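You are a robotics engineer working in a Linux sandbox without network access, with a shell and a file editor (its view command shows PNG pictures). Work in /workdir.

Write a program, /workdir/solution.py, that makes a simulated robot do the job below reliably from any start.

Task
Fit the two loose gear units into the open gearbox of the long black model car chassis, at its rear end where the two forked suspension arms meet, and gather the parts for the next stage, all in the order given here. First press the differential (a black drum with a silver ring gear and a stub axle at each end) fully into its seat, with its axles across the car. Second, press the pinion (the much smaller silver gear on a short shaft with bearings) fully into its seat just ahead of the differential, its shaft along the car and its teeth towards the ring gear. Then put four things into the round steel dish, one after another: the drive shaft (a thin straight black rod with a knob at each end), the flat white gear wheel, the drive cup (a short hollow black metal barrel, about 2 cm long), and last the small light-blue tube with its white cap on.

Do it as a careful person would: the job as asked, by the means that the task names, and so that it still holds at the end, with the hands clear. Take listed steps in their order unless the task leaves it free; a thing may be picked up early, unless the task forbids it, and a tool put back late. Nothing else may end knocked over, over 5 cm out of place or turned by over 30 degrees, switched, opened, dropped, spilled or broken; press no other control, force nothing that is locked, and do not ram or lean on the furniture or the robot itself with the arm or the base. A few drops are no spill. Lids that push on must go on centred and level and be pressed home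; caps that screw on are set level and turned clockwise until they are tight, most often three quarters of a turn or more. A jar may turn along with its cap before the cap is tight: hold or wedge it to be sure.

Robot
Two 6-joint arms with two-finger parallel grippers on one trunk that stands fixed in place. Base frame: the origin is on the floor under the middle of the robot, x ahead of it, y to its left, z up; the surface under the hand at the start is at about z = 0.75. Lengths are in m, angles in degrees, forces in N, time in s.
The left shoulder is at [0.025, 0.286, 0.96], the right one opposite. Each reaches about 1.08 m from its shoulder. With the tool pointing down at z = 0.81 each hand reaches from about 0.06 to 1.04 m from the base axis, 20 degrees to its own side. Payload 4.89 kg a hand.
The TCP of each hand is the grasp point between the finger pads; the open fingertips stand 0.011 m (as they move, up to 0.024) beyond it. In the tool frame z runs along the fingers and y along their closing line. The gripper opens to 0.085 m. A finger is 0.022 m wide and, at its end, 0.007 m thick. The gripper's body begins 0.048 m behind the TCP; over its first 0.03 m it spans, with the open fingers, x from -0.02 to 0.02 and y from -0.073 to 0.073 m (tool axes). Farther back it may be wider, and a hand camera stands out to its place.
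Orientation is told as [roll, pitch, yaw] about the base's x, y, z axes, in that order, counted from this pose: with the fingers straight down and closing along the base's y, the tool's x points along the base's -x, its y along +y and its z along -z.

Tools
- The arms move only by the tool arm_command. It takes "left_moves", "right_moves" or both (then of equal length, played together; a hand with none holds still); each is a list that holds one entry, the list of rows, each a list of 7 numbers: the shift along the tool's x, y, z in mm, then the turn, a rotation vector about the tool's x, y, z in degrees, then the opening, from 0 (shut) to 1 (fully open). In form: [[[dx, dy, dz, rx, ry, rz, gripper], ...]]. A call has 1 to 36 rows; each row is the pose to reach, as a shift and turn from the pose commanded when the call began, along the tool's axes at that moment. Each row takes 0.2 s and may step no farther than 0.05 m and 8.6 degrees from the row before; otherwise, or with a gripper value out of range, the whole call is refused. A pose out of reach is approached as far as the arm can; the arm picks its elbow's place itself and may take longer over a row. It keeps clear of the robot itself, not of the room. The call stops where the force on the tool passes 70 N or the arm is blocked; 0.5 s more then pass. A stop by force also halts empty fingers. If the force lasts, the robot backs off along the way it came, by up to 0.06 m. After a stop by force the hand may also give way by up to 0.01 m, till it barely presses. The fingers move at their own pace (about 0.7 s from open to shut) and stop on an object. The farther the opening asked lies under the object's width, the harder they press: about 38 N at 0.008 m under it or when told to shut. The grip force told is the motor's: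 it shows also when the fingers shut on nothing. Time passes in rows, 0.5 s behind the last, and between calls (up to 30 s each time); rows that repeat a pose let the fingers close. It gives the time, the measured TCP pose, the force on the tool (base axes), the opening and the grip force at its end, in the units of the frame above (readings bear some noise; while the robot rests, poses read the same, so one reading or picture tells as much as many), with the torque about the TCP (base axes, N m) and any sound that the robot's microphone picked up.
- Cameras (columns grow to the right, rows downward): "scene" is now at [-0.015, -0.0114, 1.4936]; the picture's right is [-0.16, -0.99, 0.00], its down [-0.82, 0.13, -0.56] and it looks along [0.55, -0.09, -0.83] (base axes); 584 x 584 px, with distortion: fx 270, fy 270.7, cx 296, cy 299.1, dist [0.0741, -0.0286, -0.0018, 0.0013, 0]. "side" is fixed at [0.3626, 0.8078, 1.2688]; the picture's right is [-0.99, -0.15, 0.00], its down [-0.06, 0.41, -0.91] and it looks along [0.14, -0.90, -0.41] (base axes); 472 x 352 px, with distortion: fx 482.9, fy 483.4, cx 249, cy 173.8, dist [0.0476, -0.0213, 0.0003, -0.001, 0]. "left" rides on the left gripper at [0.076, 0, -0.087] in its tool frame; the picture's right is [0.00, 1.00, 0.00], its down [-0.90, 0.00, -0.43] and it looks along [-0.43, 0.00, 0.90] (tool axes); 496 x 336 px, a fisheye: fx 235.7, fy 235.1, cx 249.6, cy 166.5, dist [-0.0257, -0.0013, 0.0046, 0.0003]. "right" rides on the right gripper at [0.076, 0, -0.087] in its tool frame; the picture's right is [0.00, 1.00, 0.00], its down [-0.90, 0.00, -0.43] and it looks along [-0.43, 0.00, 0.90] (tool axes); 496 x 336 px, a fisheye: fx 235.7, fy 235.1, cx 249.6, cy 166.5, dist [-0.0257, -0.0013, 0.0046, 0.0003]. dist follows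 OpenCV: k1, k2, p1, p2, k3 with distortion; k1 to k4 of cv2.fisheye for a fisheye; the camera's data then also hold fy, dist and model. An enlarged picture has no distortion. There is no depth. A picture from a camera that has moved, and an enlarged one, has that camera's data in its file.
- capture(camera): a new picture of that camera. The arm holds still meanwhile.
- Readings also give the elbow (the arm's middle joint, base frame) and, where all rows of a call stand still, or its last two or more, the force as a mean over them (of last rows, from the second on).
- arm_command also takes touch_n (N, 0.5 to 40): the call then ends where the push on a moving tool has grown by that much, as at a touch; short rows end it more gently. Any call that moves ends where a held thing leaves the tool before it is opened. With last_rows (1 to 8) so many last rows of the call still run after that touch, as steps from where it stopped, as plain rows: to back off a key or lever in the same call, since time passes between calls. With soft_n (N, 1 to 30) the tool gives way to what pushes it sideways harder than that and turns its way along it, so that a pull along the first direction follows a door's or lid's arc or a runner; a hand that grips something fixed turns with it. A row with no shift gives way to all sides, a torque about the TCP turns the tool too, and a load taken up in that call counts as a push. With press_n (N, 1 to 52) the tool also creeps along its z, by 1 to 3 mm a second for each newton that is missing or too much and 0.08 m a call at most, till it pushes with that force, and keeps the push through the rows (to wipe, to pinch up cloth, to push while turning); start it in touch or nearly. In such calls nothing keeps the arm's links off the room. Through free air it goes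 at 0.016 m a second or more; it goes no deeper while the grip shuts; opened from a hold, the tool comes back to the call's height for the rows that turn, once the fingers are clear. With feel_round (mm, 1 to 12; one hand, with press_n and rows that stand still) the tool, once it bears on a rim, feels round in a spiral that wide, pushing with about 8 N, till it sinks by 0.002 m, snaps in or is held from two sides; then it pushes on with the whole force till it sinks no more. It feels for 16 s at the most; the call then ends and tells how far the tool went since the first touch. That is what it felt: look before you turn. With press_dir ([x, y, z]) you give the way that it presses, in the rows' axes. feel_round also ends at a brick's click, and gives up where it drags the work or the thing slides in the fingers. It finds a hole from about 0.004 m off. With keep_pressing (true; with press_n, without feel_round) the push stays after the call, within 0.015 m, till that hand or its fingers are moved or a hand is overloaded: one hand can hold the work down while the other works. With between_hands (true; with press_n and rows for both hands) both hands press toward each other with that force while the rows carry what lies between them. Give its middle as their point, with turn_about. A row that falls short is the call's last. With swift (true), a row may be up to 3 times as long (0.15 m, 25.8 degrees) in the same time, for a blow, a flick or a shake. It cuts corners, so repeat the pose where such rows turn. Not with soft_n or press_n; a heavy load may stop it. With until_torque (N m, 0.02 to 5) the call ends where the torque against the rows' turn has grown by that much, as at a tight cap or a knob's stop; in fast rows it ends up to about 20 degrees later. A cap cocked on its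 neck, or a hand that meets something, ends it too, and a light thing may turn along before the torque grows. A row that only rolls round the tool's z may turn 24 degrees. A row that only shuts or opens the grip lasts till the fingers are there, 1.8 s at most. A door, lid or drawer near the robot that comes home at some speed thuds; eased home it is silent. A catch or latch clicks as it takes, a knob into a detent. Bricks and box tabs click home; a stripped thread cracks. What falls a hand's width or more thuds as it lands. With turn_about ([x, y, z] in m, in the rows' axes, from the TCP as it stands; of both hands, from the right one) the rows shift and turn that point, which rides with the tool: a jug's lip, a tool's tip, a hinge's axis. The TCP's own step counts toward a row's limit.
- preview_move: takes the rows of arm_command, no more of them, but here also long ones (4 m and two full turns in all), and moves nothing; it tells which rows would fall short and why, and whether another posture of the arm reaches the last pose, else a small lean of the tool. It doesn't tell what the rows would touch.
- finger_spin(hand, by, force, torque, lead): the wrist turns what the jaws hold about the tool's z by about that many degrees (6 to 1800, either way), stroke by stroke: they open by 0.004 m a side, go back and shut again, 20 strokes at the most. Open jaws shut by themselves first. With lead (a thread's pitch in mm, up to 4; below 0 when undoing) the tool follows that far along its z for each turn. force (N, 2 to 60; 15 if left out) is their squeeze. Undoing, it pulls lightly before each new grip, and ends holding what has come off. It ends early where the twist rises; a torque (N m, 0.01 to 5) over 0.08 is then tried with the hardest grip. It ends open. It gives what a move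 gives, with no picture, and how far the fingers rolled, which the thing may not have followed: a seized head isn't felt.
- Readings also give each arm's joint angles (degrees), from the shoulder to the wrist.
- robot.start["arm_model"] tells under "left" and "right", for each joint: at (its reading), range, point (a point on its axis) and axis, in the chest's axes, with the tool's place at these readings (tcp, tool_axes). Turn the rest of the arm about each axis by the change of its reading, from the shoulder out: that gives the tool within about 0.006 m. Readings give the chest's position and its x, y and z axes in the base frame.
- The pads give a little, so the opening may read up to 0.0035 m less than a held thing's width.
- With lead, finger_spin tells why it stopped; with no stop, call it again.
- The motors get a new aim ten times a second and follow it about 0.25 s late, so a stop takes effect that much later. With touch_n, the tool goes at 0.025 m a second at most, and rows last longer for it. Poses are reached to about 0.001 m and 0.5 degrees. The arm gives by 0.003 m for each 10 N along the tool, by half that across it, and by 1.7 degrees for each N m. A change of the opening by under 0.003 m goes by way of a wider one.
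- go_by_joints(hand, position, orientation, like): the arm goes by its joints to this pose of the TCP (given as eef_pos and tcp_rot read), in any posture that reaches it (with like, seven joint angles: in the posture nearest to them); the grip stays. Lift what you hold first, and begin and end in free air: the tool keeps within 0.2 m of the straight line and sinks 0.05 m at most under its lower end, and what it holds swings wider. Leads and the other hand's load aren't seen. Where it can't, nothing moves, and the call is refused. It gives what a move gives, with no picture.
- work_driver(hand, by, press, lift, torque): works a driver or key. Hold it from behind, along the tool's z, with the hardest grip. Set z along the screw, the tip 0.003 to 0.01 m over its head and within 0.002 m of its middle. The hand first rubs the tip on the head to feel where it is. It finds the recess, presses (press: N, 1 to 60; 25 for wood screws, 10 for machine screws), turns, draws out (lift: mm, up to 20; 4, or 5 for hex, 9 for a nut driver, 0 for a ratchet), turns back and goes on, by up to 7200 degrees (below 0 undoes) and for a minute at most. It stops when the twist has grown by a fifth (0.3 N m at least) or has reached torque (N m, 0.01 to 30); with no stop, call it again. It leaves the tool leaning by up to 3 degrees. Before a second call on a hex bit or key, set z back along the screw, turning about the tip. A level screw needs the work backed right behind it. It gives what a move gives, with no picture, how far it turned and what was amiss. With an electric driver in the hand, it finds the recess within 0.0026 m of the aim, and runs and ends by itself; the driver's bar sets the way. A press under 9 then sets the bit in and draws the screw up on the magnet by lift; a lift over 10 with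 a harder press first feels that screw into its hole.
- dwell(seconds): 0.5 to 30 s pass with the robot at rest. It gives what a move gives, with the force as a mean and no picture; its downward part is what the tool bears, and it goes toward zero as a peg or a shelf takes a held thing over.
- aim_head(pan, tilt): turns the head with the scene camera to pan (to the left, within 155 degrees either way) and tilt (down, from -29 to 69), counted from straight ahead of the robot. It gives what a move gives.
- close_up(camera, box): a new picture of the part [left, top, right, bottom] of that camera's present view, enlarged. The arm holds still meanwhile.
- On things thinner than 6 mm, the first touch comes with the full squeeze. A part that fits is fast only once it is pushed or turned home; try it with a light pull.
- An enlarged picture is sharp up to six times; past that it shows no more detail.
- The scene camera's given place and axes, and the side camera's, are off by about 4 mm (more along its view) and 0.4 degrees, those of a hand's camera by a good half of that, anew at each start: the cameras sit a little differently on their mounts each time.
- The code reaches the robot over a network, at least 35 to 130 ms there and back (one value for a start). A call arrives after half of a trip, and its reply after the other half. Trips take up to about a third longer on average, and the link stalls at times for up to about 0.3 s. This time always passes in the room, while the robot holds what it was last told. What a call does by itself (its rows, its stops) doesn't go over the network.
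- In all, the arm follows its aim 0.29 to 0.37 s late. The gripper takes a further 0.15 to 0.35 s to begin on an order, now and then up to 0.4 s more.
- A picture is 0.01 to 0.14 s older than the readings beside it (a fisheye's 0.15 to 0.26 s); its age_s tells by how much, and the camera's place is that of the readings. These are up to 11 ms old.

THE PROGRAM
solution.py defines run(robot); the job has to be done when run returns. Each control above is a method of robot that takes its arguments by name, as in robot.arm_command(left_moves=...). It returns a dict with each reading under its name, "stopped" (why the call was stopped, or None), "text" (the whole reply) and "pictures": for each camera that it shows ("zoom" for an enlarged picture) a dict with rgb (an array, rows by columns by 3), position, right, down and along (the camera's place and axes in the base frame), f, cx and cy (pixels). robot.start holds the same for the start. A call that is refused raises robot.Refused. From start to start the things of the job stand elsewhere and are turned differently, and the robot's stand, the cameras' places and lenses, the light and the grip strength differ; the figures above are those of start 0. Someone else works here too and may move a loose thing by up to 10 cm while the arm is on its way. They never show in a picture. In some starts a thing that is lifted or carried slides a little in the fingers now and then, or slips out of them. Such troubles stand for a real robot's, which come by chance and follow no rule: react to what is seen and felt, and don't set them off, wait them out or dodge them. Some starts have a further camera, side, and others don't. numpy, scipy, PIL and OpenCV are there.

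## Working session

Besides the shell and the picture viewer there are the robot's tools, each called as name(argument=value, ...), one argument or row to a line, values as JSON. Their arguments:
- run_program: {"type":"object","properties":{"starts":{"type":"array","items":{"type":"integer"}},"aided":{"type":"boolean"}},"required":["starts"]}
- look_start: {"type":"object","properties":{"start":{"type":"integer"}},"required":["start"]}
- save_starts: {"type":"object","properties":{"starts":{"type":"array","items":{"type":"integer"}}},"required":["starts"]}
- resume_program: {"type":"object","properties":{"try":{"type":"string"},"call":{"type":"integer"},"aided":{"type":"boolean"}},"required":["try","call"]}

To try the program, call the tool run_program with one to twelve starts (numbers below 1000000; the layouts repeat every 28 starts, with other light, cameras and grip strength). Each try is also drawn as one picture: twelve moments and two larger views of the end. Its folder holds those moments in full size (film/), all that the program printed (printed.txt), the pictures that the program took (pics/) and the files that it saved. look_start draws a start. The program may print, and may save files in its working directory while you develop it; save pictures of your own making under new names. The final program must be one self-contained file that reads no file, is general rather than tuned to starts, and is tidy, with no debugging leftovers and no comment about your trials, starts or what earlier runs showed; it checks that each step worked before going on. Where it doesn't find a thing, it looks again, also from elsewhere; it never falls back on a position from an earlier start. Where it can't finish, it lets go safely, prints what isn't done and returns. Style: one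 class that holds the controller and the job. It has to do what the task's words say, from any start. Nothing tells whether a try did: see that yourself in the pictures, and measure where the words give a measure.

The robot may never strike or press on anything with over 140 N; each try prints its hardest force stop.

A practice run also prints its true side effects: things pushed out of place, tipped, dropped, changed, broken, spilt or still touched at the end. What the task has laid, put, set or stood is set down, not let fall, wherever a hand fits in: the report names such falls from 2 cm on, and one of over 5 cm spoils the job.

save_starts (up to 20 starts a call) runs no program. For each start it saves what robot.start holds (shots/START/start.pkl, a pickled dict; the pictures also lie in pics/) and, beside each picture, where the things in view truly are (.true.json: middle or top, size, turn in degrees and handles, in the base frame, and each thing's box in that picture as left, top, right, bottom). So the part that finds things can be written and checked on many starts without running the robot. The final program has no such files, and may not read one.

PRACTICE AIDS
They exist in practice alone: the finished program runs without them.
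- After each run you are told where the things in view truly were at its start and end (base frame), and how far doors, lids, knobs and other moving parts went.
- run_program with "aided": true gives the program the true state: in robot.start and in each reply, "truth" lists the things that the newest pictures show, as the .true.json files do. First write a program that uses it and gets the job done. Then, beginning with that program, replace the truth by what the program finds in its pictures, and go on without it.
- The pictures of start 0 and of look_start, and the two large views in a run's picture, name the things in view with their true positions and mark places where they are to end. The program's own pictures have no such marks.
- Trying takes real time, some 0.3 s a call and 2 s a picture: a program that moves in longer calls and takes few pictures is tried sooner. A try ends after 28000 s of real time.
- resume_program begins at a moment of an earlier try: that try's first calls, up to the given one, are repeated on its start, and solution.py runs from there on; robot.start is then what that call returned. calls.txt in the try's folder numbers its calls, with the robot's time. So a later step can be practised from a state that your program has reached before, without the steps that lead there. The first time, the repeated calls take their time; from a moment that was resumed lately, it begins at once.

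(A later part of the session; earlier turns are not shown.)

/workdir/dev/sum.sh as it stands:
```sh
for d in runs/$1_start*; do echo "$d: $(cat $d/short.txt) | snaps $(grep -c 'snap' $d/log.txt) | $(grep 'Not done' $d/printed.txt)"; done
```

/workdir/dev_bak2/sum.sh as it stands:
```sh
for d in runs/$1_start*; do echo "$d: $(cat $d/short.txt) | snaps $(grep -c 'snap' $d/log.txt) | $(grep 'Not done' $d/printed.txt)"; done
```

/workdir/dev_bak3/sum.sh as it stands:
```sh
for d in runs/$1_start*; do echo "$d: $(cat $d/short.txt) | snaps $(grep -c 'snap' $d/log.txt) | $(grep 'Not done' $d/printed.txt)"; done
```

run_program(
  starts=[27,43,44,45,46,36,78,54,41,100,101,102],
)

```text
start 27: the program ran to its end; ended at 734 s after 365 calls; force stops 0; side effects: none; picture: runs/029_start27/film.png
truly, at the start (base frame, m): model car chassis middle [0.843, -0.221, 0.766], turned -179.0 degrees; drive shaft middle [0.468, -0.317, 0.753], turned 52.0 degrees; steel parts dish middle [0.443, -0.025, 0.76], turned -76.0 degrees; spur gear middle [0.302, -0.241, 0.752], turned -154.0 degrees; drive cup middle [0.754, 0.082, 0.756], turned 47.0 degrees; thread lock tube middle [0.679, 0.188, 0.756], turned 39.0 degrees; white cap middle [0.66, 0.211, 0.758], turned 39.0 degrees; cocktail stick middle [0.723, 0.192, 0.751], turned -18.0 degrees; model rear wing middle [0.69, -0.45, 0.781], turned -6.0 degrees; cocktail stick middle [0.785, 0.225, 0.751], turned -59.0 degrees; cocktail stick middle [0.8, 0.23, 0.751], turned -50.0 degrees; gearbox cover middle [0.688, -0.232, 0.761], turned 176.0 degrees; small screwdriver middle [0.585, 0.264, 0.758], turned 7.0 degrees; 3 mm silver hex key middle [0.562, 0.309, 0.751], turned -10.0 degrees;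 art brush middle [0.615, 0.38, 0.755], turned 2.0 degrees; grease pot lid middle [0.75, 0.42, 0.779], turned -80.0 degrees
truly, at the end (base frame, m): model car chassis middle [0.846, -0.219, 0.766], turned -179.0 degrees; drive shaft middle [0.444, -0.035, 0.757], turned 1.0 degrees; steel parts dish middle [0.443, -0.025, 0.76], turned -76.0 degrees; spur gear middle [0.444, -0.002, 0.758], turned -75.0 degrees; drive cup middle [0.444, -0.053, 0.76], turned 0.0 degrees; thread lock tube middle [0.442, -0.024, 0.76], turned -91.0 degrees; hub carrier middle [0.517, -0.562, 0.766], turned -120.0 degrees; hub carrier middle [0.518, -0.514, 0.766], turned -70.0 degrees; parts scale tare button middle [0.529, 0.495, 0.769], slid to -0.0 (shut 0.0, open 0.002); model shock absorber middle [0.516, -0.615, 0.757], turned -90.0 degrees; instruction sheet middle [0.335, 0.65, 0.75], its own corners [[0.223, 0.713, 0.75], [0.238, 0.565, 0.75], [0.447, 0.587, 0.75], [0.432, 0.734, 0.75]], 100% lying open; shock absorber rod middle [0.542, -0.615, 0.757], slid to -0.0 (shut 0.0, open 0.011); model shock absorber middle [0.516, -0.65, 0.757], turned -90.0 degrees; shock absorber rod middle [0.542, -0.65, 0.757], slid to -0.0 (shut 0.0, open 0.011); tester knob middle [0.62, -0.595, 0.782], turned to 45.0 degrees (shut 0.0, open 135.0); parts scale middle [0.615, 0.55, 0.759], turned -90.0 degrees
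truly, parts that move: parts scale tare button slides from 0 (shut) to 2 (open) mm: -0 at the start, -0 to -0 on the way, -0 at the end; tester switch slides from 0 (shut) to 10 (open) mm: 0 at the start, 0 to 0 on the way, 0 at the end; shock absorber rod slides from 0 (shut) to 11 (open) mm: -0 at the start, -0 to -0 on the way, -0 at the end; left suspension arm turns from 0 (shut) to 22 (open) degrees: -0 at the start, -0 to -0 on the way, -0 at the end; right suspension arm turns from 0 (shut) to 22 (open) degrees: -0 at the start, -0 to -0 on the way, -0 at the end; crown gear turns from 0 (shut) to 360 (open) degrees: -0 at the start, -0 to 8.4 on the way, 8.4 at the end; pinion shaft turns from 0 (shut) to 360 (open) degrees: -0 at the start, -870.7 to 0.9 on the way, -870.6 at the end; grub screw turns from 0 (shut) to 400 (open) degrees: -0 at the start, -0 to -0 on the way, 0 at the end
Trying again: stopped in row 9 (right hand): the held thing left the tool; the commanded pose is now the measured one
Trying again: the pinion hasn't snapped in
Trying again: the pinion hasn't snapped in

start 43: the program ran to its end; ended at 419 s after 213 calls; force stops 0; side effects: none; picture: runs/029_start43/film.png
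truly, at the start (base frame, m): model car chassis middle [0.843, -0.221, 0.766], turned -179.0 degrees; drive shaft middle [0.404, -0.205, 0.753], turned -171.0 degrees; steel parts dish middle [0.417, -0.04, 0.76], turned -68.0 degrees; spur gear middle [0.293, -0.27, 0.752], turned -162.0 degrees; drive cup middle [0.754, 0.082, 0.756], turned 47.0 degrees; thread lock tube middle [0.679, 0.188, 0.756], turned 39.0 degrees; model rear wing middle [0.69, -0.45, 0.781], turned -6.0 degrees; gearbox cover middle [0.688, -0.232, 0.761], turned 176.0 degrees; small screwdriver middle [0.585, 0.264, 0.758], turned 7.0 degrees; white cap middle [0.66, 0.211, 0.758], turned 39.0 degrees; wheel nut middle [0.515, -0.515, 0.78], turned -70.0 degrees; pinion shaft middle [0.55, 0.001, 0.756], turned to -0.0 degrees (shut 0.0, open 360.0); pinion in its bearings middle [0.55, 0.0, 0.756], turned 180.0 degrees; 3 mm silver hex key middle [0.562, 0.309, 0.751], turned -10.0 degrees; 2 mm black hex key middle [0.65, 0.025, 0.751], turned -102.0 degrees; crown gear middle [0.567, -0.1, 0.765], turned to -0.0 degrees (shut 0.0, open 360.0)
truly, at the end (base frame, m): model car chassis middle [0.843, -0.22, 0.766], turned -179.0 degrees; drive shaft middle [0.416, -0.049, 0.757], turned 180.0 degrees; steel parts dish middle [0.417, -0.04, 0.76], turned -68.0 degrees; spur gear middle [0.418, -0.016, 0.758], turned -78.0 degrees; drive cup middle [0.416, -0.066, 0.76], turned -1.0 degrees; thread lock tube middle [0.414, -0.038, 0.76], turned -94.0 degrees; wheel nut middle [0.515, -0.56, 0.78], turned -120.0 degrees; wheel nut middle [0.515, -0.515, 0.78], turned -70.0 degrees; parts scale tare button middle [0.529, 0.495, 0.769], slid to -0.0 (shut 0.0, open 0.002); hub carrier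 middle [0.517, -0.562, 0.766], turned -120.0 degrees; hub carrier middle [0.518, -0.514, 0.766], turned -70.0 degrees; model shock absorber middle [0.516, -0.615, 0.757], turned -90.0 degrees; instruction sheet middle [0.335, 0.65, 0.75], its own corners [[0.223, 0.713, 0.75], [0.238, 0.565, 0.75], [0.447, 0.587, 0.75], [0.432, 0.734, 0.75]], 100% lying open; shock absorber rod middle [0.542, -0.615, 0.757], slid to -0.0 (shut 0.0, open 0.011); model shock absorber middle [0.516, -0.65, 0.757], turned -90.0 degrees; tester switch middle [0.59, -0.59, 0.78], slid to 0.0 (shut 0.0, open 0.01)
truly, parts that move: pinion shaft turns from 0 (shut) to 360 (open) degrees: -0 at the start, -0.4 to -0 on the way, -0.4 at the end; crown gear turns from 0 (shut) to 360 (open) degrees: -0 at the start, -0 to 21.1 on the way, 21.1 at the end; parts scale tare button slides from 0 (shut) to 2 (open) mm: -0 at the start, -0 to -0 on the way, -0 at the end; shock absorber rod slides from 0 (shut) to 11 (open) mm: -0 at the start, -0 to -0 on the way, -0 at the end; tester switch slides from 0 (shut) to 10 (open) mm: 0 at the start, 0 to 0 on the way, 0 at the end; left suspension arm turns from 0 (shut) to 22 (open) degrees: -0 at the start, -0 to -0 on the way, -0 at the end; right suspension arm turns from 0 (shut) to 22 (open) degrees: -0 at the start, -0 to -0 on the way, -0 at the end; grub screw turns from 0 (shut) to 400 (open) degrees: -0 at the start, -0 to -0 on the way, 0 at the end

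start 44: the program ran to its end; ended at 425 s after 218 calls; force stops 0; side effects: none; picture: runs/029_start44/film.png
truly, at the start (base frame, m): model car chassis middle [0.893, -0.221, 0.766], turned -179.0 degrees; drive shaft middle [0.472, -0.312, 0.753], turned 38.0 degrees; steel parts dish middle [0.375, -0.063, 0.76], turned 147.0 degrees; spur gear middle [0.34, -0.243, 0.752], turned -162.0 degrees; drive cup middle [0.804, 0.082, 0.756], turned 47.0 degrees; thread lock tube middle [0.729, 0.188, 0.756], turned 39.0 degrees; small screwdriver middle [0.635, 0.264, 0.758], turned 7.0 degrees; 3 mm silver hex key middle [0.612, 0.309, 0.751], turned -10.0 degrees; gearbox cover middle [0.738, -0.232, 0.761], turned 176.0 degrees; white cap middle [0.71, 0.211, 0.758], turned 39.0 degrees; pinion shaft middle [0.6, 0.001, 0.756], turned to -0.0 degrees (shut 0.0, open 360.0); model rear wing middle [0.74, -0.45, 0.781], turned -6.0 degrees; crown gear middle [0.617, -0.1, 0.765], turned to -0.0 degrees (shut 0.0, open 360.0); art brush middle [0.665, 0.38, 0.755], turned 2.0 degrees; art brush middle [0.65, 0.408, 0.755], turned -1.0 degrees; hub carrier middle [0.568, -0.514, 0.766], turned -70.0 degrees
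truly, at the end (base frame, m): model car chassis middle [0.893, -0.221, 0.766], turned -179.0 degrees; drive shaft middle [0.375, -0.071, 0.758], turned 0.0 degrees; steel parts dish middle [0.375, -0.063, 0.76], turned 147.0 degrees; spur gear middle [0.374, -0.039, 0.756], turned -82.0 degrees; drive cup middle [0.373, -0.086, 0.76], turned -1.0 degrees; thread lock tube middle [0.372, -0.06, 0.76], turned -93.0 degrees; wheel nut middle [0.565, -0.56, 0.78], turned -120.0 degrees; instruction sheet middle [0.385, 0.65, 0.75], its own corners [[0.273, 0.713, 0.75], [0.288, 0.565, 0.75], [0.497, 0.587, 0.75], [0.482, 0.734, 0.75]], 100% lying open; hub carrier middle [0.567, -0.562, 0.766], turned -120.0 degrees; hub carrier middle [0.568, -0.514, 0.766], turned -70.0 degrees; parts scale tare button middle [0.579, 0.495, 0.769], slid to -0.0 (shut 0.0, open 0.002); model shock absorber middle [0.566, -0.615, 0.757], turned -90.0 degrees; model shock absorber middle [0.566, -0.65, 0.757], turned -90.0 degrees; shock absorber rod middle [0.592, -0.615, 0.757], slid to -0.0 (shut 0.0, open 0.011); shock absorber rod middle [0.592, -0.65, 0.757], slid to -0.0 (shut 0.0, open 0.011); tester switch middle [0.64, -0.59, 0.78], slid to 0.0 (shut 0.0, open 0.01)
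truly, parts that move: pinion shaft turns from 0 (shut) to 360 (open) degrees: -0 at the start, -0 to -0 on the way, -0 at the end; crown gear turns from 0 (shut) to 360 (open) degrees: -0 at the start, -0 to 7.4 on the way, 7.4 at the end; parts scale tare button slides from 0 (shut) to 2 (open) mm: -0 at the start, -0 to -0 on the way, -0 at the end; shock absorber rod slides from 0 (shut) to 11 (open) mm: -0 at the start, -0 to -0 on the way, -0 at the end; tester switch slides from 0 (shut) to 10 (open) mm: 0 at the start, 0 to 0 on the way, 0 at the end; left suspension arm turns from 0 (shut) to 22 (open) degrees: -0 at the start, -0 to -0 on the way, -0 at the end; right suspension arm turns from 0 (shut) to 22 (open) degrees: -0 at the start, -0 to -0 on the way, -0 at the end; collars drawer slides from 0 (shut) to 95 (open) mm: 0 at the start, 0 to 0 on the way, 0 at the end

start 45: the program ran to its end; ended at 401 s after 209 calls; force stops 0; side effects: none; picture: runs/029_start45/film.png
truly, at the start (base frame, m): model car chassis middle [0.893, -0.171, 0.766], turned -179.0 degrees; drive shaft middle [0.353, -0.113, 0.753], turned -12.0 degrees; steel parts dish middle [0.438, -0.009, 0.76], turned 53.0 degrees; spur gear middle [0.319, -0.188, 0.752], turned -152.0 degrees; drive cup middle [0.804, 0.132, 0.756], turned 47.0 degrees; thread lock tube middle [0.729, 0.238, 0.756], turned 39.0 degrees; white cap middle [0.71, 0.261, 0.758], turned 39.0 degrees; small screwdriver middle [0.635, 0.314, 0.758], turned 7.0 degrees; 3 mm silver hex key middle [0.612, 0.359, 0.751], turned -10.0 degrees; 2 mm black hex key middle [0.7, 0.075, 0.751], turned -102.0 degrees; art brush middle [0.665, 0.43, 0.755], turned 2.0 degrees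; pinion shaft middle [0.6, 0.051, 0.756], turned to -0.0 degrees (shut 0.0, open 360.0); pinion in its bearings middle [0.6, 0.05, 0.756], turned 180.0 degrees; model rear wing middle [0.74, -0.4, 0.781], turned -6.0 degrees; art brush middle [0.65, 0.458, 0.755], turned -1.0 degrees; gearbox cover middle [0.738, -0.182, 0.761], turned 176.0 degrees
truly, at the end (base frame, m): model car chassis middle [0.893, -0.171, 0.766], turned -179.0 degrees; drive shaft middle [0.438, -0.019, 0.758], turned 1.0 degrees; steel parts dish middle [0.438, -0.009, 0.76], turned 53.0 degrees; spur gear middle [0.438, 0.014, 0.756], turned -82.0 degrees; drive cup middle [0.438, -0.034, 0.76], turned 0.0 degrees; thread lock tube middle [0.436, -0.007, 0.76], turned -92.0 degrees; wheel nut middle [0.565, -0.51, 0.78], turned -120.0 degrees; parts scale tare button middle [0.579, 0.545, 0.769], slid to -0.0 (shut 0.0, open 0.002); model shock absorber middle [0.566, -0.565, 0.757], turned -90.0 degrees; hub carrier middle [0.567, -0.512, 0.766], turned -120.0 degrees; model shock absorber middle [0.566, -0.6, 0.757], turned -90.0 degrees; instruction sheet middle [0.385, 0.7, 0.75], its own corners [[0.273, 0.763, 0.75], [0.288, 0.615, 0.75], [0.497, 0.637, 0.75], [0.482, 0.784, 0.75]], 100% lying open; shock absorber rod middle [0.592, -0.565, 0.757], slid to -0.0 (shut 0.0, open 0.011); hub carrier middle [0.568, -0.464, 0.766], turned -70.0 degrees; shock absorber rod middle [0.592, -0.6, 0.757], slid to -0.0 (shut 0.0, open 0.011); tester switch middle [0.64, -0.54, 0.78], slid to 0.0 (shut 0.0, open 0.01)
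truly, parts that move: pinion shaft turns from 0 (shut) to 360 (open) degrees: -0 at the start, -0 to -0 on the way, 0 at the end; parts scale tare button slides from 0 (shut) to 2 (open) mm: -0 at the start, -0 to -0 on the way, -0 at the end; crown gear turns from 0 (shut) to 360 (open) degrees: -0 at the start, -0.3 to 0.4 on the way, 0.3 at the end; shock absorber rod slides from 0 (shut) to 11 (open) mm: -0 at the start, -0 to -0 on the way, -0 at the end; tester switch slides from 0 (shut) to 10 (open) mm: 0 at the start, 0 to 0 on the way, 0 at the end; right suspension arm turns from 0 (shut) to 22 (open) degrees: -0 at the start, -0 to -0 on the way, -0 at the end; left suspension arm turns from 0 (shut) to 22 (open) degrees: -0 at the start, -0 to -0 on the way, -0 at the end; grub screw turns from 0 (shut) to 400 (open) degrees: -0 at the start, -0 to -0 on the way, 0 at the end

start 46: the program ran to its end; ended at 412 s after 223 calls; force stops 0; side effects: none; picture: runs/029_start46/film.png
truly, at the start (base frame, m): model car chassis middle [0.843, -0.221, 0.766], turned -179.0 degrees; drive shaft middle [0.4, -0.274, 0.753], turned -147.0 degrees; steel parts dish middle [0.414, 0.028, 0.76], turned -79.0 degrees; spur gear middle [0.325, -0.186, 0.752], turned -167.0 degrees; drive cup middle [0.754, 0.082, 0.756], turned 47.0 degrees; thread lock tube middle [0.679, 0.188, 0.756], turned 39.0 degrees; pinion shaft middle [0.55, 0.001, 0.756], turned to -0.0 degrees (shut 0.0, open 360.0); small screwdriver middle [0.585, 0.264, 0.758], turned 7.0 degrees; white cap middle [0.66, 0.211, 0.758], turned 39.0 degrees; 2 mm black hex key middle [0.65, 0.025, 0.751], turned -102.0 degrees; crown gear middle [0.567, -0.1, 0.765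], turned to -0.0 degrees (shut 0.0, open 360.0); differential middle [0.564, -0.1, 0.764], turned 180.0 degrees; steel washer middle [0.406, 0.053, 0.755], turned -39.0 degrees; gearbox cover middle [0.688, -0.232, 0.761], turned 176.0 degrees; 3 mm silver hex key middle [0.562, 0.309, 0.751], turned -10.0 degrees; cocktail stick middle [0.723, 0.192, 0.751], turned -18.0 degrees
truly, at the end (base frame, m): model car chassis middle [0.843, -0.221, 0.766], turned -179.0 degrees; drive shaft middle [0.415, 0.019, 0.757], turned -180.0 degrees; steel parts dish middle [0.414, 0.028, 0.76], turned -79.0 degrees; spur gear middle [0.414, 0.052, 0.758], turned -75.0 degrees; drive cup middle [0.412, 0.004, 0.76], turned 0.0 degrees; thread lock tube middle [0.413, 0.03, 0.76], turned -92.0 degrees; hub carrier middle [0.517, -0.562, 0.766], turned -120.0 degrees; parts scale tare button middle [0.529, 0.495, 0.769], slid to -0.0 (shut 0.0, open 0.002); hub carrier middle [0.518, -0.514, 0.766], turned -70.0 degrees; model shock absorber middle [0.516, -0.615, 0.757], turned -90.0 degrees; shock absorber rod middle [0.542, -0.615, 0.757], slid to -0.0 (shut 0.0, open 0.011); model shock absorber middle [0.516, -0.65, 0.757], turned -90.0 degrees; instruction sheet middle [0.335, 0.65, 0.75], its own corners [[0.223, 0.713, 0.75], [0.238, 0.565, 0.75], [0.447, 0.587, 0.75], [0.432, 0.734, 0.75]], 100% lying open; tester switch middle [0.59, -0.59, 0.78], slid to 0.0 (shut 0.0, open 0.01); shock absorber rod middle [0.542, -0.65, 0.757], slid to -0.0 (shut 0.0, open 0.011); tester knob middle [0.62, -0.595, 0.782], turned to 45.0 degrees (shut 0.0, open 135.0)
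truly, parts that move: pinion shaft turns from 0 (shut) to 360 (open) degrees: -0 at the start, -0 to -0 on the way, -0 at the end; crown gear turns from 0 (shut) to 360 (open) degrees: -0 at the start, -13.1 to -0 on the way, -12.7 at the end; parts scale tare button slides from 0 (shut) to 2 (open) mm: -0 at the start, -0 to -0 on the way, -0 at the end; shock absorber rod slides from 0 (shut) to 11 (open) mm: -0 at the start, -0 to -0 on the way, -0 at the end; tester switch slides from 0 (shut) to 10 (open) mm: 0 at the start, 0 to 0 on the way, 0 at the end; tester knob turns from 0 (shut) to 135 (open) degrees: 45 at the start, 45 to 45 on the way, 45 at the end; right suspension arm turns from 0 (shut) to 22 (open) degrees: -0 at the start, -0 to -0 on the way, -0 at the end; left suspension arm turns from 0 (shut) to 22 (open) degrees: -0 at the start, -0 to -0 on the way, -0 at the end

start 36: the program ran to its end; ended at 398 s after 206 calls; force stops 0; side effects: none; picture: runs/029_start36/film.png
truly, at the start (base frame, m): model car chassis middle [0.843, -0.271, 0.766], turned -179.0 degrees; drive shaft middle [0.419, -0.193, 0.753], turned 128.0 degrees; steel parts dish middle [0.451, -0.01, 0.76], turned -23.0 degrees; spur gear middle [0.261, -0.242, 0.752], turned -12.0 degrees; drive cup middle [0.754, 0.032, 0.756], turned 47.0 degrees; thread lock tube middle [0.679, 0.138, 0.756], turned 39.0 degrees; model rear wing middle [0.69, -0.5, 0.781], turned -6.0 degrees; small screwdriver middle [0.585, 0.214, 0.758], turned 7.0 degrees; wheel nut middle [0.515, -0.565, 0.78], turned -70.0 degrees; white cap middle [0.66, 0.161, 0.758], turned 39.0 degrees; steel washer middle [0.438, 0.015, 0.755], turned -23.0 degrees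; pinion shaft middle [0.55, -0.049, 0.756], turned to -0.0 degrees (shut 0.0, open 360.0); pinion in its bearings middle [0.55, -0.05, 0.756], turned -180.0 degrees; hub carrier middle [0.518, -0.564, 0.766], turned -70.0 degrees; 3 mm silver hex key middle [0.562, 0.259, 0.751], turned -10.0 degrees; 2 mm black hex key middle [0.65, -0.025, 0.751], turned -102.0 degrees
truly, at the end (base frame, m): model car chassis middle [0.843, -0.271, 0.766], turned -179.0 degrees; drive shaft middle [0.451, -0.018, 0.757], turned -180.0 degrees; steel parts dish middle [0.451, -0.01, 0.76], turned -23.0 degrees; spur gear middle [0.45, 0.014, 0.757], turned 62.0 degrees; drive cup middle [0.452, -0.036, 0.76], turned -1.0 degrees; thread lock tube middle [0.451, -0.008, 0.76], turned -95.0 degrees; wheel nut middle [0.515, -0.565, 0.78], turned -70.0 degrees; hub carrier middle [0.518, -0.564, 0.766], turned -70.0 degrees; hub carrier middle [0.517, -0.611, 0.766], turned -120.0 degrees; instruction sheet middle [0.335, 0.6, 0.75], its own corners [[0.223, 0.663, 0.75], [0.238, 0.515, 0.75], [0.447, 0.537, 0.75], [0.432, 0.685, 0.75]], 100% lying open; parts scale tare button middle [0.529, 0.445, 0.769], slid to -0.0 (shut 0.0, open 0.002); model shock absorber middle [0.517, -0.665, 0.757], turned -90.0 degrees; tester switch middle [0.59, -0.64, 0.78], slid to 0.0 (shut 0.0, open 0.01); shock absorber rod middle [0.542, -0.665, 0.757], slid to -0.0 (shut 0.0, open 0.011); model shock absorber middle [0.517, -0.7, 0.757], turned -90.0 degrees; shock absorber rod middle [0.542, -0.7, 0.757], slid to -0.0 (shut 0.0, open 0.011)
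truly, parts that move: pinion shaft turns from 0 (shut) to 360 (open) degrees: -0 at the start, -0 to -0 on the way, -0 at the end; parts scale tare button slides from 0 (shut) to 2 (open) mm: -0 at the start, -0 to -0 on the way, -0 at the end; tester switch slides from 0 (shut) to 10 (open) mm: 0 at the start, 0 to 0 on the way, 0 at the end; tester knob turns from 0 (shut) to 135 (open) degrees: 45 at the start, 45 to 45 on the way, 45 at the end; shock absorber rod slides from 0 (shut) to 11 (open) mm: -0 at the start, -0 to -0 on the way, -0 at the end; right suspension arm turns from 0 (shut) to 22 (open) degrees: -0 at the start, -0 to -0 on the way, -0 at the end; left suspension arm turns from 0 (shut) to 22 (open) degrees: -0 at the start, -0 to -0 on the way, -0 at the end; crown gear turns from 0 (shut) to 360 (open) degrees: -0 at the start, -1.5 to -0 on the way, -1.5 at the end

start 78: the program ran to its end; ended at 545 s after 272 calls; force stops 0; side effects: none; picture: runs/029_start78/film.png
truly, at the start (base frame, m): model car chassis middle [0.943, -0.171, 0.766], turned -179.0 degrees; drive shaft middle [0.47, -0.136, 0.753], turned -34.0 degrees; steel parts dish middle [0.525, -0.004, 0.76], turned -160.0 degrees; spur gear middle [0.45, -0.262, 0.752], turned 117.0 degrees; drive cup middle [0.854, 0.132, 0.756], turned 47.0 degrees; thread lock tube middle [0.779, 0.238, 0.756], turned 39.0 degrees; hub carrier middle [0.618, -0.464, 0.766], turned -70.0 degrees; model rear wing middle [0.79, -0.4, 0.781], turned -6.0 degrees; pinion shaft middle [0.65, 0.051, 0.756], turned to -0.0 degrees (shut 0.0, open 360.0); hub carrier middle [0.617, -0.512, 0.766], turned -120.0 degrees; pinion in its bearings middle [0.65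, 0.05, 0.756], turned 180.0 degrees; tester switch middle [0.69, -0.54, 0.78], slid to 0.0 (shut 0.0, open 0.01); small screwdriver middle [0.685, 0.314, 0.758], turned 7.0 degrees; tester knob middle [0.72, -0.545, 0.782], turned to 45.0 degrees (shut 0.0, open 135.0); model shock absorber middle [0.616, -0.565, 0.757], turned -90.0 degrees; shock absorber rod middle [0.642, -0.565, 0.757], slid to -0.0 (shut 0.0, open 0.011)
truly, at the end (base frame, m): model car chassis middle [0.943, -0.171, 0.766], turned -179.0 degrees; drive shaft middle [0.525, -0.012, 0.758], turned 0.0 degrees; steel parts dish middle [0.525, -0.004, 0.76], turned -160.0 degrees; spur gear middle [0.526, 0.021, 0.756], turned -155.0 degrees; drive cup middle [0.525, -0.029, 0.76], turned 0.0 degrees; thread lock tube middle [0.524, -0.001, 0.76], turned -94.0 degrees; instruction sheet middle [0.435, 0.7, 0.75], its own corners [[0.323, 0.763, 0.75], [0.338, 0.615, 0.75], [0.547, 0.637, 0.75], [0.532, 0.784, 0.75]], 100% lying open; parts scale tare button middle [0.629, 0.545, 0.769], slid to -0.0 (shut 0.0, open 0.002); model shock absorber middle [0.616, -0.565, 0.757], turned -90.0 degrees; hub carrier middle [0.617, -0.512, 0.766], turned -120.0 degrees; model shock absorber middle [0.616, -0.6, 0.757], turned -90.0 degrees; hub carrier middle [0.618, -0.464, 0.766], turned -70.0 degrees; shock absorber rod middle [0.642, -0.565, 0.757], slid to -0.0 (shut 0.0, open 0.011); shock absorber rod middle [0.642, -0.6, 0.757], slid to -0.0 (shut 0.0, open 0.011); tester switch middle [0.69, -0.54, 0.78], slid to 0.0 (shut 0.0, open 0.01); tester knob middle [0.72, -0.545, 0.782], turned to 45.0 degrees (shut 0.0, open 135.0)
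truly, parts that move: pinion shaft turns from 0 (shut) to 360 (open) degrees: -0 at the start, -0 to -0 on the way, -0 at the end; tester switch slides from 0 (shut) to 10 (open) mm: 0 at the start, 0 to 0 on the way, 0 at the end; tester knob turns from 0 (shut) to 135 (open) degrees: 45 at the start, 45 to 45 on the way, 45 at the end; shock absorber rod slides from 0 (shut) to 11 (open) mm: -0 at the start, -0 to -0 on the way, -0 at the end; parts scale tare button slides from 0 (shut) to 2 (open) mm: -0 at the start, -0 to -0 on the way, -0 at the end; right suspension arm turns from 0 (shut) to 22 (open) degrees: -0 at the start, -0 to -0 on the way, -0 at the end; left suspension arm turns from 0 (shut) to 22 (open) degrees: -0 at the start, -0 to -0 on the way, -0 at the end; crown gear turns from 0 (shut) to 360 (open) degrees: -0 at the start, -1 to -0 on the way, -0.6 at the end
Trying again: a pose is out of the left hand's reach

start 54: the program ran to its end; ended at 764 s after 367 calls; force stops 0; side effects: none; picture: runs/029_start54/film.png
truly, at the start (base frame, m): model car chassis middle [0.877, -0.193, 0.766], turned 176.0 degrees; drive shaft middle [0.45, -0.093, 0.753], turned 38.0 degrees; steel parts dish middle [0.392, 0.071, 0.76], turned 148.0 degrees; spur gear middle [0.334, -0.147, 0.752], turned -157.0 degrees; drive cup middle [0.754, 0.132, 0.756], turned 47.0 degrees; thread lock tube middle [0.679, 0.238, 0.756], turned 39.0 degrees; gearbox cover middle [0.688, -0.182, 0.761], turned 176.0 degrees; white cap middle [0.66, 0.261, 0.758], turned 39.0 degrees; model rear wing middle [0.69, -0.4, 0.781], turned -6.0 degrees; small screwdriver middle [0.585, 0.314, 0.758], turned 7.0 degrees; cocktail stick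 middle [0.723, 0.242, 0.751], turned -18.0 degrees; 3 mm silver hex key middle [0.562, 0.359, 0.751], turned -10.0 degrees; art brush middle [0.615, 0.43, 0.755], turned 2.0 degrees; cocktail stick middle [0.8, 0.28, 0.751], turned -50.0 degrees; crown gear middle [0.567, -0.05, 0.765], turned to -0.0 degrees (shut 0.0, open 360.0); differential middle [0.564, -0.05, 0.764], turned 180.0 degrees
truly, at the end (base frame, m): model car chassis middle [0.879, -0.192, 0.766], turned 177.0 degrees; drive shaft middle [0.393, 0.062, 0.758], turned 0.0 degrees; steel parts dish middle [0.392, 0.071, 0.76], turned 148.0 degrees; spur gear middle [0.396, 0.094, 0.756], turned -90.0 degrees; drive cup middle [0.392, 0.042, 0.76], turned 0.0 degrees; thread lock tube middle [0.391, 0.072, 0.76], turned -92.0 degrees; parts scale tare button middle [0.529, 0.545, 0.769], slid to -0.0 (shut 0.0, open 0.002); model shock absorber middle [0.516, -0.565, 0.757], turned -90.0 degrees; model shock absorber middle [0.516, -0.6, 0.757], turned -90.0 degrees; hub carrier middle [0.517, -0.512, 0.766], turned -120.0 degrees; shock absorber rod middle [0.542, -0.6, 0.757], slid to -0.0 (shut 0.0, open 0.011); hub carrier middle [0.518, -0.464, 0.766], turned -70.0 degrees; tester knob middle [0.62, -0.545, 0.782], turned to 45.0 degrees (shut 0.0, open 135.0); instruction sheet middle [0.335, 0.7, 0.75], its own corners [[0.223, 0.763, 0.75], [0.238, 0.615, 0.75], [0.447, 0.637, 0.75], [0.432, 0.784, 0.75]], 100% lying open; parts scale middle [0.615, 0.6, 0.759], turned -90.0 degrees; servo tester middle [0.631, -0.545, 0.763], turned -90.0 degrees
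truly, parts that move: crown gear turns from 0 (shut) to 360 (open) degrees: -0 at the start, -4.2 to -0 on the way, -4.2 at the end; parts scale tare button slides from 0 (shut) to 2 (open) mm: -0 at the start, -0 to -0 on the way, -0 at the end; shock absorber rod slides from 0 (shut) to 11 (open) mm: -0 at the start, -0 to -0 on the way, -0 at the end; tester switch slides from 0 (shut) to 10 (open) mm: 0 at the start, 0 to 0 on the way, 0 at the end; right suspension arm turns from 0 (shut) to 22 (open) degrees: -0 at the start, -0 to -0 on the way, -0 at the end; left suspension arm turns from 0 (shut) to 22 (open) degrees: -0 at the start, -0 to -0 on the way, -0 at the end; pinion shaft turns from 0 (shut) to 360 (open) degrees: -0 at the start, -1052.4 to 1.4 on the way, -1052.1 at the end; grub screw turns from 0 (shut) to 400 (open) degrees: -0 at the start, -0 to -0 on the way, 0 at the end
Trying again: stopped in row 14 (right hand): the held thing left the tool; the commanded pose is now the measured one
Trying again: the pinion hasn't snapped in
Trying again: the pinion hasn't snapped in
Trying again: stopped in row 9 (right hand): the held thing left the tool; the commanded pose is now the measured one

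start 41: the program ran to its end; ended at 493 s after 261 calls; force stops 0; side effects: none; picture: runs/029_start41/film.png
truly, at the start (base frame, m): model car chassis middle [0.843, -0.171, 0.766], turned -179.0 degrees; drive shaft middle [0.452, -0.233, 0.753], turned -59.0 degrees; steel parts dish middle [0.411, 0.002, 0.76], turned 46.0 degrees; spur gear middle [0.283, -0.225, 0.752], turned -130.0 degrees; drive cup middle [0.754, 0.132, 0.756], turned 47.0 degrees; thread lock tube middle [0.679, 0.238, 0.756], turned 39.0 degrees; white cap middle [0.66, 0.261, 0.758], turned 39.0 degrees; small screwdriver middle [0.585, 0.314, 0.758], turned 7.0 degrees; model rear wing middle [0.69, -0.4, 0.781], turned -6.0 degrees; 2 mm black hex key middle [0.65, 0.075, 0.751], turned -102.0 degrees; cocktail stick middle [0.723, 0.242, 0.751], turned -18.0 degrees; pinion shaft middle [0.55, 0.051, 0.756], turned to -0.0 degrees (shut 0.0, open 360.0); 3 mm silver hex key middle [0.562, 0.359, 0.751], turned -10.0 degrees; pinion in its bearings middle [0.55, 0.05, 0.756], turned 180.0 degrees; gearbox cover middle [0.688, -0.182, 0.761], turned 176.0 degrees; cocktail stick middle [0.785, 0.275, 0.751], turned -59.0 degrees
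truly, at the end (base frame, m): model car chassis middle [0.843, -0.171, 0.766], turned -179.0 degrees; drive shaft middle [0.408, -0.01, 0.757], turned 1.0 degrees; steel parts dish middle [0.411, 0.002, 0.76], turned 46.0 degrees; spur gear middle [0.411, 0.026, 0.756], turned -52.0 degrees; drive cup middle [0.406, -0.026, 0.76], turned -95.0 degrees; thread lock tube middle [0.408, 0.002, 0.76], turned -93.0 degrees; parts scale tare button middle [0.529, 0.545, 0.769], slid to -0.0 (shut 0.0, open 0.002); model shock absorber middle [0.516, -0.565, 0.757], turned -90.0 degrees; model shock absorber middle [0.516, -0.6, 0.757], turned -90.0 degrees; hub carrier middle [0.517, -0.512, 0.766], turned -120.0 degrees; shock absorber rod middle [0.542, -0.565, 0.757], slid to -0.0 (shut 0.0, open 0.011); shock absorber rod middle [0.542, -0.6, 0.757], slid to -0.0 (shut 0.0, open 0.011); hub carrier middle [0.518, -0.464, 0.766], turned -70.0 degrees; tester knob middle [0.62, -0.545, 0.782], turned to 45.0 degrees (shut 0.0, open 135.0); instruction sheet middle [0.335, 0.7, 0.75], its own corners [[0.223, 0.763, 0.75], [0.238, 0.615, 0.75], [0.447, 0.637, 0.75], [0.432, 0.784, 0.75]], 100% lying open; parts scale middle [0.615, 0.6, 0.759], turned -90.0 degrees
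truly, parts that move: pinion shaft turns from 0 (shut) to 360 (open) degrees: -0 at the start, -0 to 0.1 on the way, 0 at the end; parts scale tare button slides from 0 (shut) to 2 (open) mm: -0 at the start, -0 to -0 on the way, -0 at the end; tester knob turns from 0 (shut) to 135 (open) degrees: 45 at the start, 45 to 45 on the way, 45 at the end; shock absorber rod slides from 0 (shut) to 11 (open) mm: -0 at the start, -0 to -0 on the way, -0 at the end; tester switch slides from 0 (shut) to 10 (open) mm: 0 at the start, 0 to 0 on the way, 0 at the end; right suspension arm turns from 0 (shut) to 22 (open) degrees: -0 at the start, -0 to -0 on the way, -0 at the end; left suspension arm turns from 0 (shut) to 22 (open) degrees: -0 at the start, -0 to -0 on the way, -0 at the end; crown gear turns from 0 (shut) to 360 (open) degrees: -0 at the start, -2.4 to 0.2 on the way, -2.4 at the end
Trying again: stopped in row 9 (left hand): the held thing left the tool; the commanded pose is now the measured one

start 100: the program ran to its end; ended at 393 s after 212 calls; force stops 0; side effects: none; picture: runs/029_start100/film.png
truly, at the start (base frame, m): model car chassis middle [0.893, -0.221, 0.766], turned -179.0 degrees; drive shaft middle [0.472, -0.312, 0.753], turned 38.0 degrees; steel parts dish middle [0.375, -0.063, 0.76], turned 148.0 degrees; spur gear middle [0.34, -0.243, 0.752], turned -162.0 degrees; drive cup middle [0.804, 0.082, 0.756], turned 47.0 degrees; thread lock tube middle [0.729, 0.188, 0.756], turned 39.0 degrees; small screwdriver middle [0.635, 0.264, 0.758], turned 7.0 degrees; white cap middle [0.71, 0.211, 0.758], turned 39.0 degrees; 3 mm silver hex key middle [0.612, 0.309, 0.751], turned -10.0 degrees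; crown gear middle [0.617, -0.1, 0.765], turned to -0.0 degrees (shut 0.0, open 360.0); differential middle [0.614, -0.1, 0.764], turned 180.0 degrees; gearbox cover middle [0.738, -0.232, 0.761], turned 176.0 degrees; hub carrier middle [0.568, -0.514, 0.766], turned -70.0 degrees; model rear wing middle [0.74, -0.45, 0.781], turned -6.0 degrees; pinion shaft middle [0.6, 0.001, 0.756], turned to -0.0 degrees (shut 0.0, open 360.0); art brush middle [0.665, 0.38, 0.755], turned 2.0 degrees
truly, at the end (base frame, m): model car chassis middle [0.893, -0.221, 0.766], turned -179.0 degrees; drive shaft middle [0.375, -0.071, 0.758], turned 0.0 degrees; steel parts dish middle [0.375, -0.063, 0.76], turned 148.0 degrees; spur gear middle [0.375, -0.038, 0.756], turned -90.0 degrees; drive cup middle [0.373, -0.086, 0.76], turned -90.0 degrees; thread lock tube middle [0.373, -0.059, 0.76], turned -91.0 degrees; instruction sheet middle [0.385, 0.65, 0.75], its own corners [[0.273, 0.713, 0.75], [0.288, 0.565, 0.75], [0.497, 0.587, 0.75], [0.482, 0.735, 0.75]], 100% lying open; hub carrier middle [0.567, -0.561, 0.766], turned -120.0 degrees; parts scale tare button middle [0.579, 0.495, 0.769], slid to -0.0 (shut 0.0, open 0.002); hub carrier middle [0.568, -0.514, 0.766], turned -70.0 degrees; model shock absorber middle [0.567, -0.615, 0.757], turned -90.0 degrees; model shock absorber middle [0.567, -0.65, 0.757], turned -90.0 degrees; shock absorber rod middle [0.592, -0.615, 0.757], slid to -0.0 (shut 0.0, open 0.011); shock absorber rod middle [0.592, -0.65, 0.757], slid to -0.0 (shut 0.0, open 0.011); tester switch middle [0.64, -0.59, 0.78], slid to 0.0 (shut 0.0, open 0.01); tester knob middle [0.67, -0.595, 0.782], turned to 45.0 degrees (shut 0.0, open 135.0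)
truly, parts that move: crown gear turns from 0 (shut) to 360 (open) degrees: -0 at the start, -0 to 2 on the way, 2 at the end; pinion shaft turns from 0 (shut) to 360 (open) degrees: -0 at the start, -0 to -0 on the way, -0 at the end; parts scale tare button slides from 0 (shut) to 2 (open) mm: -0 at the start, -0 to -0 on the way, -0 at the end; shock absorber rod slides from 0 (shut) to 11 (open) mm: -0 at the start, -0 to -0 on the way, -0 at the end; tester switch slides from 0 (shut) to 10 (open) mm: 0 at the start, 0 to 0 on the way, 0 at the end; tester knob turns from 0 (shut) to 135 (open) degrees: 45 at the start, 45 to 45 on the way, 45 at the end; right suspension arm turns from 0 (shut) to 22 (open) degrees: -0 at the start, -0 to -0 on the way, -0 at the end; left suspension arm turns from 0 (shut) to 22 (open) degrees: -0 at the start, -0 to -0 on the way, -0 at the end

start 101: the program ran to its end; ended at 600 s after 295 calls; force stops 0; side effects: none; picture: runs/029_start101/film.png
truly, at the start (base frame, m): model car chassis middle [0.893, -0.171, 0.766], turned -179.0 degrees; drive shaft middle [0.353, -0.113, 0.753], turned -12.0 degrees; steel parts dish middle [0.438, -0.009, 0.76], turned 53.0 degrees; spur gear middle [0.319, -0.188, 0.752], turned -152.0 degrees; drive cup middle [0.804, 0.132, 0.756], turned 47.0 degrees; thread lock tube middle [0.729, 0.238, 0.756], turned 39.0 degrees; model rear wing middle [0.74, -0.4, 0.781], turned -6.0 degrees; wheel nut middle [0.565, -0.465, 0.78], turned -70.0 degrees; nine volt battery middle [0.719, -0.529, 0.778], turned -90.0 degrees; tester knob middle [0.67, -0.545, 0.782], turned to 45.0 degrees (shut 0.0, open 135.0); tester switch middle [0.64, -0.54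, 0.78], slid to 0.0 (shut 0.0, open 0.01); hub carrier middle [0.568, -0.464, 0.766], turned -70.0 degrees; wheel nut middle [0.565, -0.51, 0.78], turned -120.0 degrees; gearbox cover middle [0.738, -0.182, 0.761], turned 176.0 degrees; servo tester middle [0.681, -0.545, 0.763], turned -90.0 degrees; hub carrier middle [0.567, -0.512, 0.766], turned -120.0 degrees
truly, at the end (base frame, m): model car chassis middle [0.891, -0.171, 0.766], turned -179.0 degrees; drive shaft middle [0.438, -0.019, 0.758], turned 0.0 degrees; steel parts dish middle [0.438, -0.009, 0.76], turned 53.0 degrees; spur gear middle [0.439, 0.015, 0.756], turned -94.0 degrees; drive cup middle [0.437, -0.033, 0.76], turned 1.0 degrees; thread lock tube middle [0.436, -0.005, 0.76], turned -91.0 degrees; wheel nut middle [0.565, -0.51, 0.78], turned -120.0 degrees; parts scale tare button middle [0.579, 0.545, 0.769], slid to -0.0 (shut 0.0, open 0.002); wheel nut middle [0.565, -0.465, 0.78], turned -70.0 degrees; model shock absorber middle [0.566, -0.565, 0.757], turned -90.0 degrees; hub carrier middle [0.567, -0.512, 0.766], turned -120.0 degrees; model shock absorber middle [0.566, -0.6, 0.757], turned -90.0 degrees; instruction sheet middle [0.385, 0.7, 0.75], its own corners [[0.273, 0.763, 0.75], [0.288, 0.615, 0.75], [0.497, 0.637, 0.75], [0.482, 0.784, 0.75]], 100% lying open; shock absorber rod middle [0.592, -0.565, 0.757], slid to -0.0 (shut 0.0, open 0.011); hub carrier middle [0.568, -0.464, 0.766], turned -70.0 degrees; shock absorber rod middle [0.592, -0.6, 0.757], slid to -0.0 (shut 0.0, open 0.011)
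truly, parts that move: tester knob turns from 0 (shut) to 135 (open) degrees: 45 at the start, 45 to 45 on the way, 45 at the end; tester switch slides from 0 (shut) to 10 (open) mm: 0 at the start, 0 to 0 on the way, 0 at the end; parts scale tare button slides from 0 (shut) to 2 (open) mm: -0 at the start, -0 to -0 on the way, -0 at the end; shock absorber rod slides from 0 (shut) to 11 (open) mm: -0 at the start, -0 to -0 on the way, -0 at the end; right suspension arm turns from 0 (shut) to 22 (open) degrees: -0 at the start, -0 to -0 on the way, -0 at the end; left suspension arm turns from 0 (shut) to 22 (open) degrees: -0 at the start, -0 to -0 on the way, -0 at the end; crown gear turns from 0 (shut) to 360 (open) degrees: -0 at the start, -246.2 to 1.6 on the way, -245.4 at the end; pinion shaft turns from 0 (shut) to 360 (open) degrees: -0 at the start, -0 to -0 on the way, 0 at the end
Trying again: stopped in row 12 (left hand): the held thing left the tool; the commanded pose is now the measured one
Trying again: the differential hasn't snapped in

start 102: the program ran to its end; ended at 400 s after 215 calls; force stops 0; side effects: none; picture: runs/029_start102/film.png
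truly, at the start (base frame, m): model car chassis middle [0.843, -0.221, 0.766], turned -179.0 degrees; drive shaft middle [0.4, -0.274, 0.753], turned -147.0 degrees; steel parts dish middle [0.414, 0.028, 0.76], turned -79.0 degrees; spur gear middle [0.325, -0.186, 0.752], turned -167.0 degrees; drive cup middle [0.754, 0.082, 0.756], turned 47.0 degrees; thread lock tube middle [0.679, 0.188, 0.756], turned 39.0 degrees; gearbox cover middle [0.688, -0.232, 0.761], turned 176.0 degrees; model rear wing middle [0.69, -0.45, 0.781], turned -6.0 degrees; small screwdriver middle [0.585, 0.264, 0.758], turned 7.0 degrees; hub carrier middle [0.518, -0.514, 0.766], turned -70.0 degrees; white cap middle [0.66, 0.211, 0.758], turned 39.0 degrees; crown gear middle [0.567, -0.1, 0.765], turned to -0.0 degrees (shut 0.0, open 360.0); differential middle [0.564, -0.1, 0.764], turned 180.0 degrees; 3 mm silver hex key middle [0.562, 0.309, 0.751], turned -10.0 degrees; cocktail stick middle [0.723, 0.192, 0.751], turned -18.0 degrees; hub carrier middle [0.517, -0.561, 0.766], turned -120.0 degrees
truly, at the end (base frame, m): model car chassis middle [0.843, -0.221, 0.766], turned -179.0 degrees; drive shaft middle [0.415, 0.019, 0.757], turned 180.0 degrees; steel parts dish middle [0.414, 0.028, 0.76], turned -79.0 degrees; spur gear middle [0.413, 0.051, 0.758], turned -98.0 degrees; drive cup middle [0.413, 0.001, 0.76], turned 0.0 degrees; thread lock tube middle [0.414, 0.03, 0.76], turned -95.0 degrees; parts scale tare button middle [0.529, 0.495, 0.769], slid to -0.0 (shut 0.0, open 0.002); hub carrier middle [0.517, -0.561, 0.766], turned -120.0 degrees; hub carrier middle [0.518, -0.514, 0.766], turned -70.0 degrees; model shock absorber middle [0.517, -0.615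, 0.757], turned -90.0 degrees; instruction sheet middle [0.335, 0.65, 0.75], its own corners [[0.223, 0.713, 0.75], [0.238, 0.565, 0.75], [0.447, 0.587, 0.75], [0.432, 0.735, 0.75]], 100% lying open; model shock absorber middle [0.517, -0.65, 0.757], turned -90.0 degrees; shock absorber rod middle [0.542, -0.65, 0.757], slid to -0.0 (shut 0.0, open 0.011); tester knob middle [0.62, -0.595, 0.782], turned to 45.0 degrees (shut 0.0, open 135.0); parts scale middle [0.615, 0.55, 0.759], turned -90.0 degrees; servo tester middle [0.631, -0.595, 0.763], turned -90.0 degrees
truly, parts that move: crown gear turns from 0 (shut) to 360 (open) degrees: -0 at the start, -0.6 to 4 on the way, 4 at the end; parts scale tare button slides from 0 (shut) to 2 (open) mm: -0 at the start, -0 to -0 on the way, -0 at the end; shock absorber rod slides from 0 (shut) to 11 (open) mm: -0 at the start, -0 to -0 on the way, -0 at the end; tester switch slides from 0 (shut) to 10 (open) mm: 0 at the start, 0 to 0 on the way, 0 at the end; tester knob turns from 0 (shut) to 135 (open) degrees: 45 at the start, 45 to 45 on the way, 45 at the end; right suspension arm turns from 0 (shut) to 22 (open) degrees: -0 at the start, -0 to -0 on the way, -0 at the end; left suspension arm turns from 0 (shut) to 22 (open) degrees: -0 at the start, -0 to -0 on the way, -0 at the end; pinion shaft turns from 0 (shut) to 360 (open) degrees: -0 at the start, -0 to -0 on the way, 0 at the end
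```

```bash
cd /workdir; sh dev/sum.sh 029
```

```text
runs/029_start100:  | snaps 2 | 
runs/029_start101: 81s differential: stopped in row 12 (left hand): the held thing left the tool; the comma; 202s differential: the differential hasn't snapped in | snaps 3 | 
runs/029_start102:  | snaps 2 | 
runs/029_start27: 144s pinion: stopped in row 9 (right hand): the held thing left the tool; the comma; 255s pinion: the pinion hasn't snapped in; 393s pinion: the pinion hasn't snapped in | snaps 4 | 
runs/029_start36:  | snaps 2 | 
runs/029_start41: 152s pinion: stopped in row 9 (left hand): the held thing left the tool; the comman | snaps 2 | 
runs/029_start43:  | snaps 2 | 
runs/029_start44:  | snaps 2 | 
runs/029_start45:  | snaps 2 | 
runs/029_start46:  | snaps 2 | 
runs/029_start54: 144s pinion: stopped in row 14 (right hand): the held thing left the tool; the comm; 263s pinion: the pinion hasn't snapped in; 397s pinion: the pinion hasn't snapped in; 629s white gear: stopped in row 9 (right hand): the held thing left the tool; the comma | snaps 4 | 
runs/029_start78: 102s differential: a pose is out of the left hand's reach | snaps 2 | 
```

```bash
cd /workdir; cp -r dev/p?.py dev_bak3/; awk '$1>=45 && $1<185' runs/029_start78/log.txt | grep -vE "search|fit|find|trace|look"| cut -c1-200; for s in 101 27 41 54; do echo == $s; grep -A400 "left the tool" runs/029_start$s/log.txt | grep -m1 -B400 " pick " | grep -E "!|search|pick" | cut -c1-110; done
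```

```text
  57.2 pick differential 13 left
  64.0 grasp differential 13 left
  68.2     settle [640.  -49.7 792.4] h179.9 p-30.4 w 0.0333 miss [-0.1  0.3 -0.7]
  72.7     settle [647.9 -50.3 779.6] h179.9 p-30.4 w 0.0333 miss [-0.4 -0.3  0.3]
  74.4     set_jaws [647.8 -50.4 779.5] h179.9 p-29.9 w 0.0241
  76.5 insert differential left
  93.1     ! [930.8  15.2 819. ] F [-0.2, 0.1, -1.2] w 0.0241 ['left hand out of reach, approached as far as the arm can: row 3 (row 3: joint 3 at its end (1 is at the shoulder); short by 0.003 ']
  97.1     ! [931.   15.4 819.5] F [0.5, -0.8, -0.6] w 0.0241 ['left hand out of reach, approached as far as the arm can: row 2 (row 2: joint 3 at its end (1 is at the shoulder); short by 0.003 ']
  99.9     settle [930.1  16.2 819.6] h-179.4 p-9.8 w 0.0241 miss [ 1.5  1.2 -0.4]
 102.0     ! [930.7  15.2 813.8] F [1.0, -0.3, -0.4] w 0.0241 ['left hand out of reach, approached as far as the arm can: row 7 (row 7: joint 3 at its end (1 is at the shoulder); short by 0.003 ']
 102.0 EXC a pose is out of the left hand's reach
 102.0 recover left
 104.6 put_back left
 114.0 set_down left
 118.6     ! [647.6 -49.9 780.4] F [-0.3, 0.6, 0.8] w 0.0241 ['touch']
 120.3     set_jaws [647.6 -49.9 780.5] h179.3 p-27.4 w 0.028
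 124.2 seat differential left
 157.3 pick differential 13 left
 164.1 grasp differential 13 left
 169.9     settle [638.7 -49.6 792.3] h179.2 p-30.3 w 0.0329 miss [-0.9  0.1 -0.2]
 175.6     settle [644.8 -49.8 779.4] h179.7 p-30.3 w 0.0329 miss [ 0.4 -0.  -0. ]
 177.3     set_jaws [644.8 -49.8 779.4] h179.7 p-30.3 w 0.0239
 179.4 insert differential left
== 101
  80.8     ! [791.1  -7.  826.7] F [-0.1, -0.7, -0.1] w 0.0 ['stopped in row 12 (left hand): the held thing le
  87.8     search [892.7  14.9 781.6] h0.8 p0.0 [1.0, 1.0]
 100.8     search [799.6  -6.1 763.6] h-4.3 p17.3 [0.05]
 118.1     search [695.3   2.3 763.5] h0.8 p17.3 [0.83, 0.2]
 129.9     search [695.3   1.9 763.5] h1.0 p17.3 [0.87, 0.87]
 138.5 pick differential 2 left
== 27
 144.5     ! [690.9 -25.3 827.9] F [-1.0, 0.3, 0.6] w 0.0001 ['stopped in row 9 (right hand): the held thing l
 153.7     search [842.5 -34.9 781.7] h0.7 p0.0 [1.0, 1.0]
 158.5     search [695.1 -43.1 755.3] h130.4 p0.0 [0.22, 0.22]
 174.0     search [654.8 -35.7 755.3] h76.2 p0.0 [0.75, 0.74]
 176.9     search [654.7 -35.5 755.3] h77.3 p0.0 [0.91, 0.91]
 185.2 pick pinion 0.0 right
== 41
 152.3     ! [680.1  24.8 829.3] F [-0.2, -0.1, 0.8] w 0.0001 ['stopped in row 9 (left hand): the held thing l
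 161.6     search [842.4  14.9 781.7] h0.8 p0.0 [1.0, 1.0]
 166.6     search [695.1   6.9 755.4] h129.9 p0.0 [0.2, 0.01]
 182.5     search [595.7  44.  755.3] h91.7 p0.0 [0.75, 0.49]
 185.9     search [595.7  44.  755.4] h91.1 p0.0 [0.97, 0.97]
 194.1 pick pinion 0.0 left
== 54
 144.1     ! [777.9  -0.3 829.8] F [-1.2, 0.6, 0.7] w 0.0 ['stopped in row 14 (right hand): the held thing lef
 153.4     search [890.7  -7.1 781.8] h-3.7 p0.0 [1.0, 1.0]
 166.2     search [778.    6.  755.5] h-0.1 p0.0 [0.01]
 181.6     search [714.3  46.6 755.5] h-88.5 p0.0 [0.63, 0.37]
 184.9     search [713.9  46.3 755.6] h-89.3 p0.0 [0.97, 0.97]
 200.5 pick pinion 0.0 right
```

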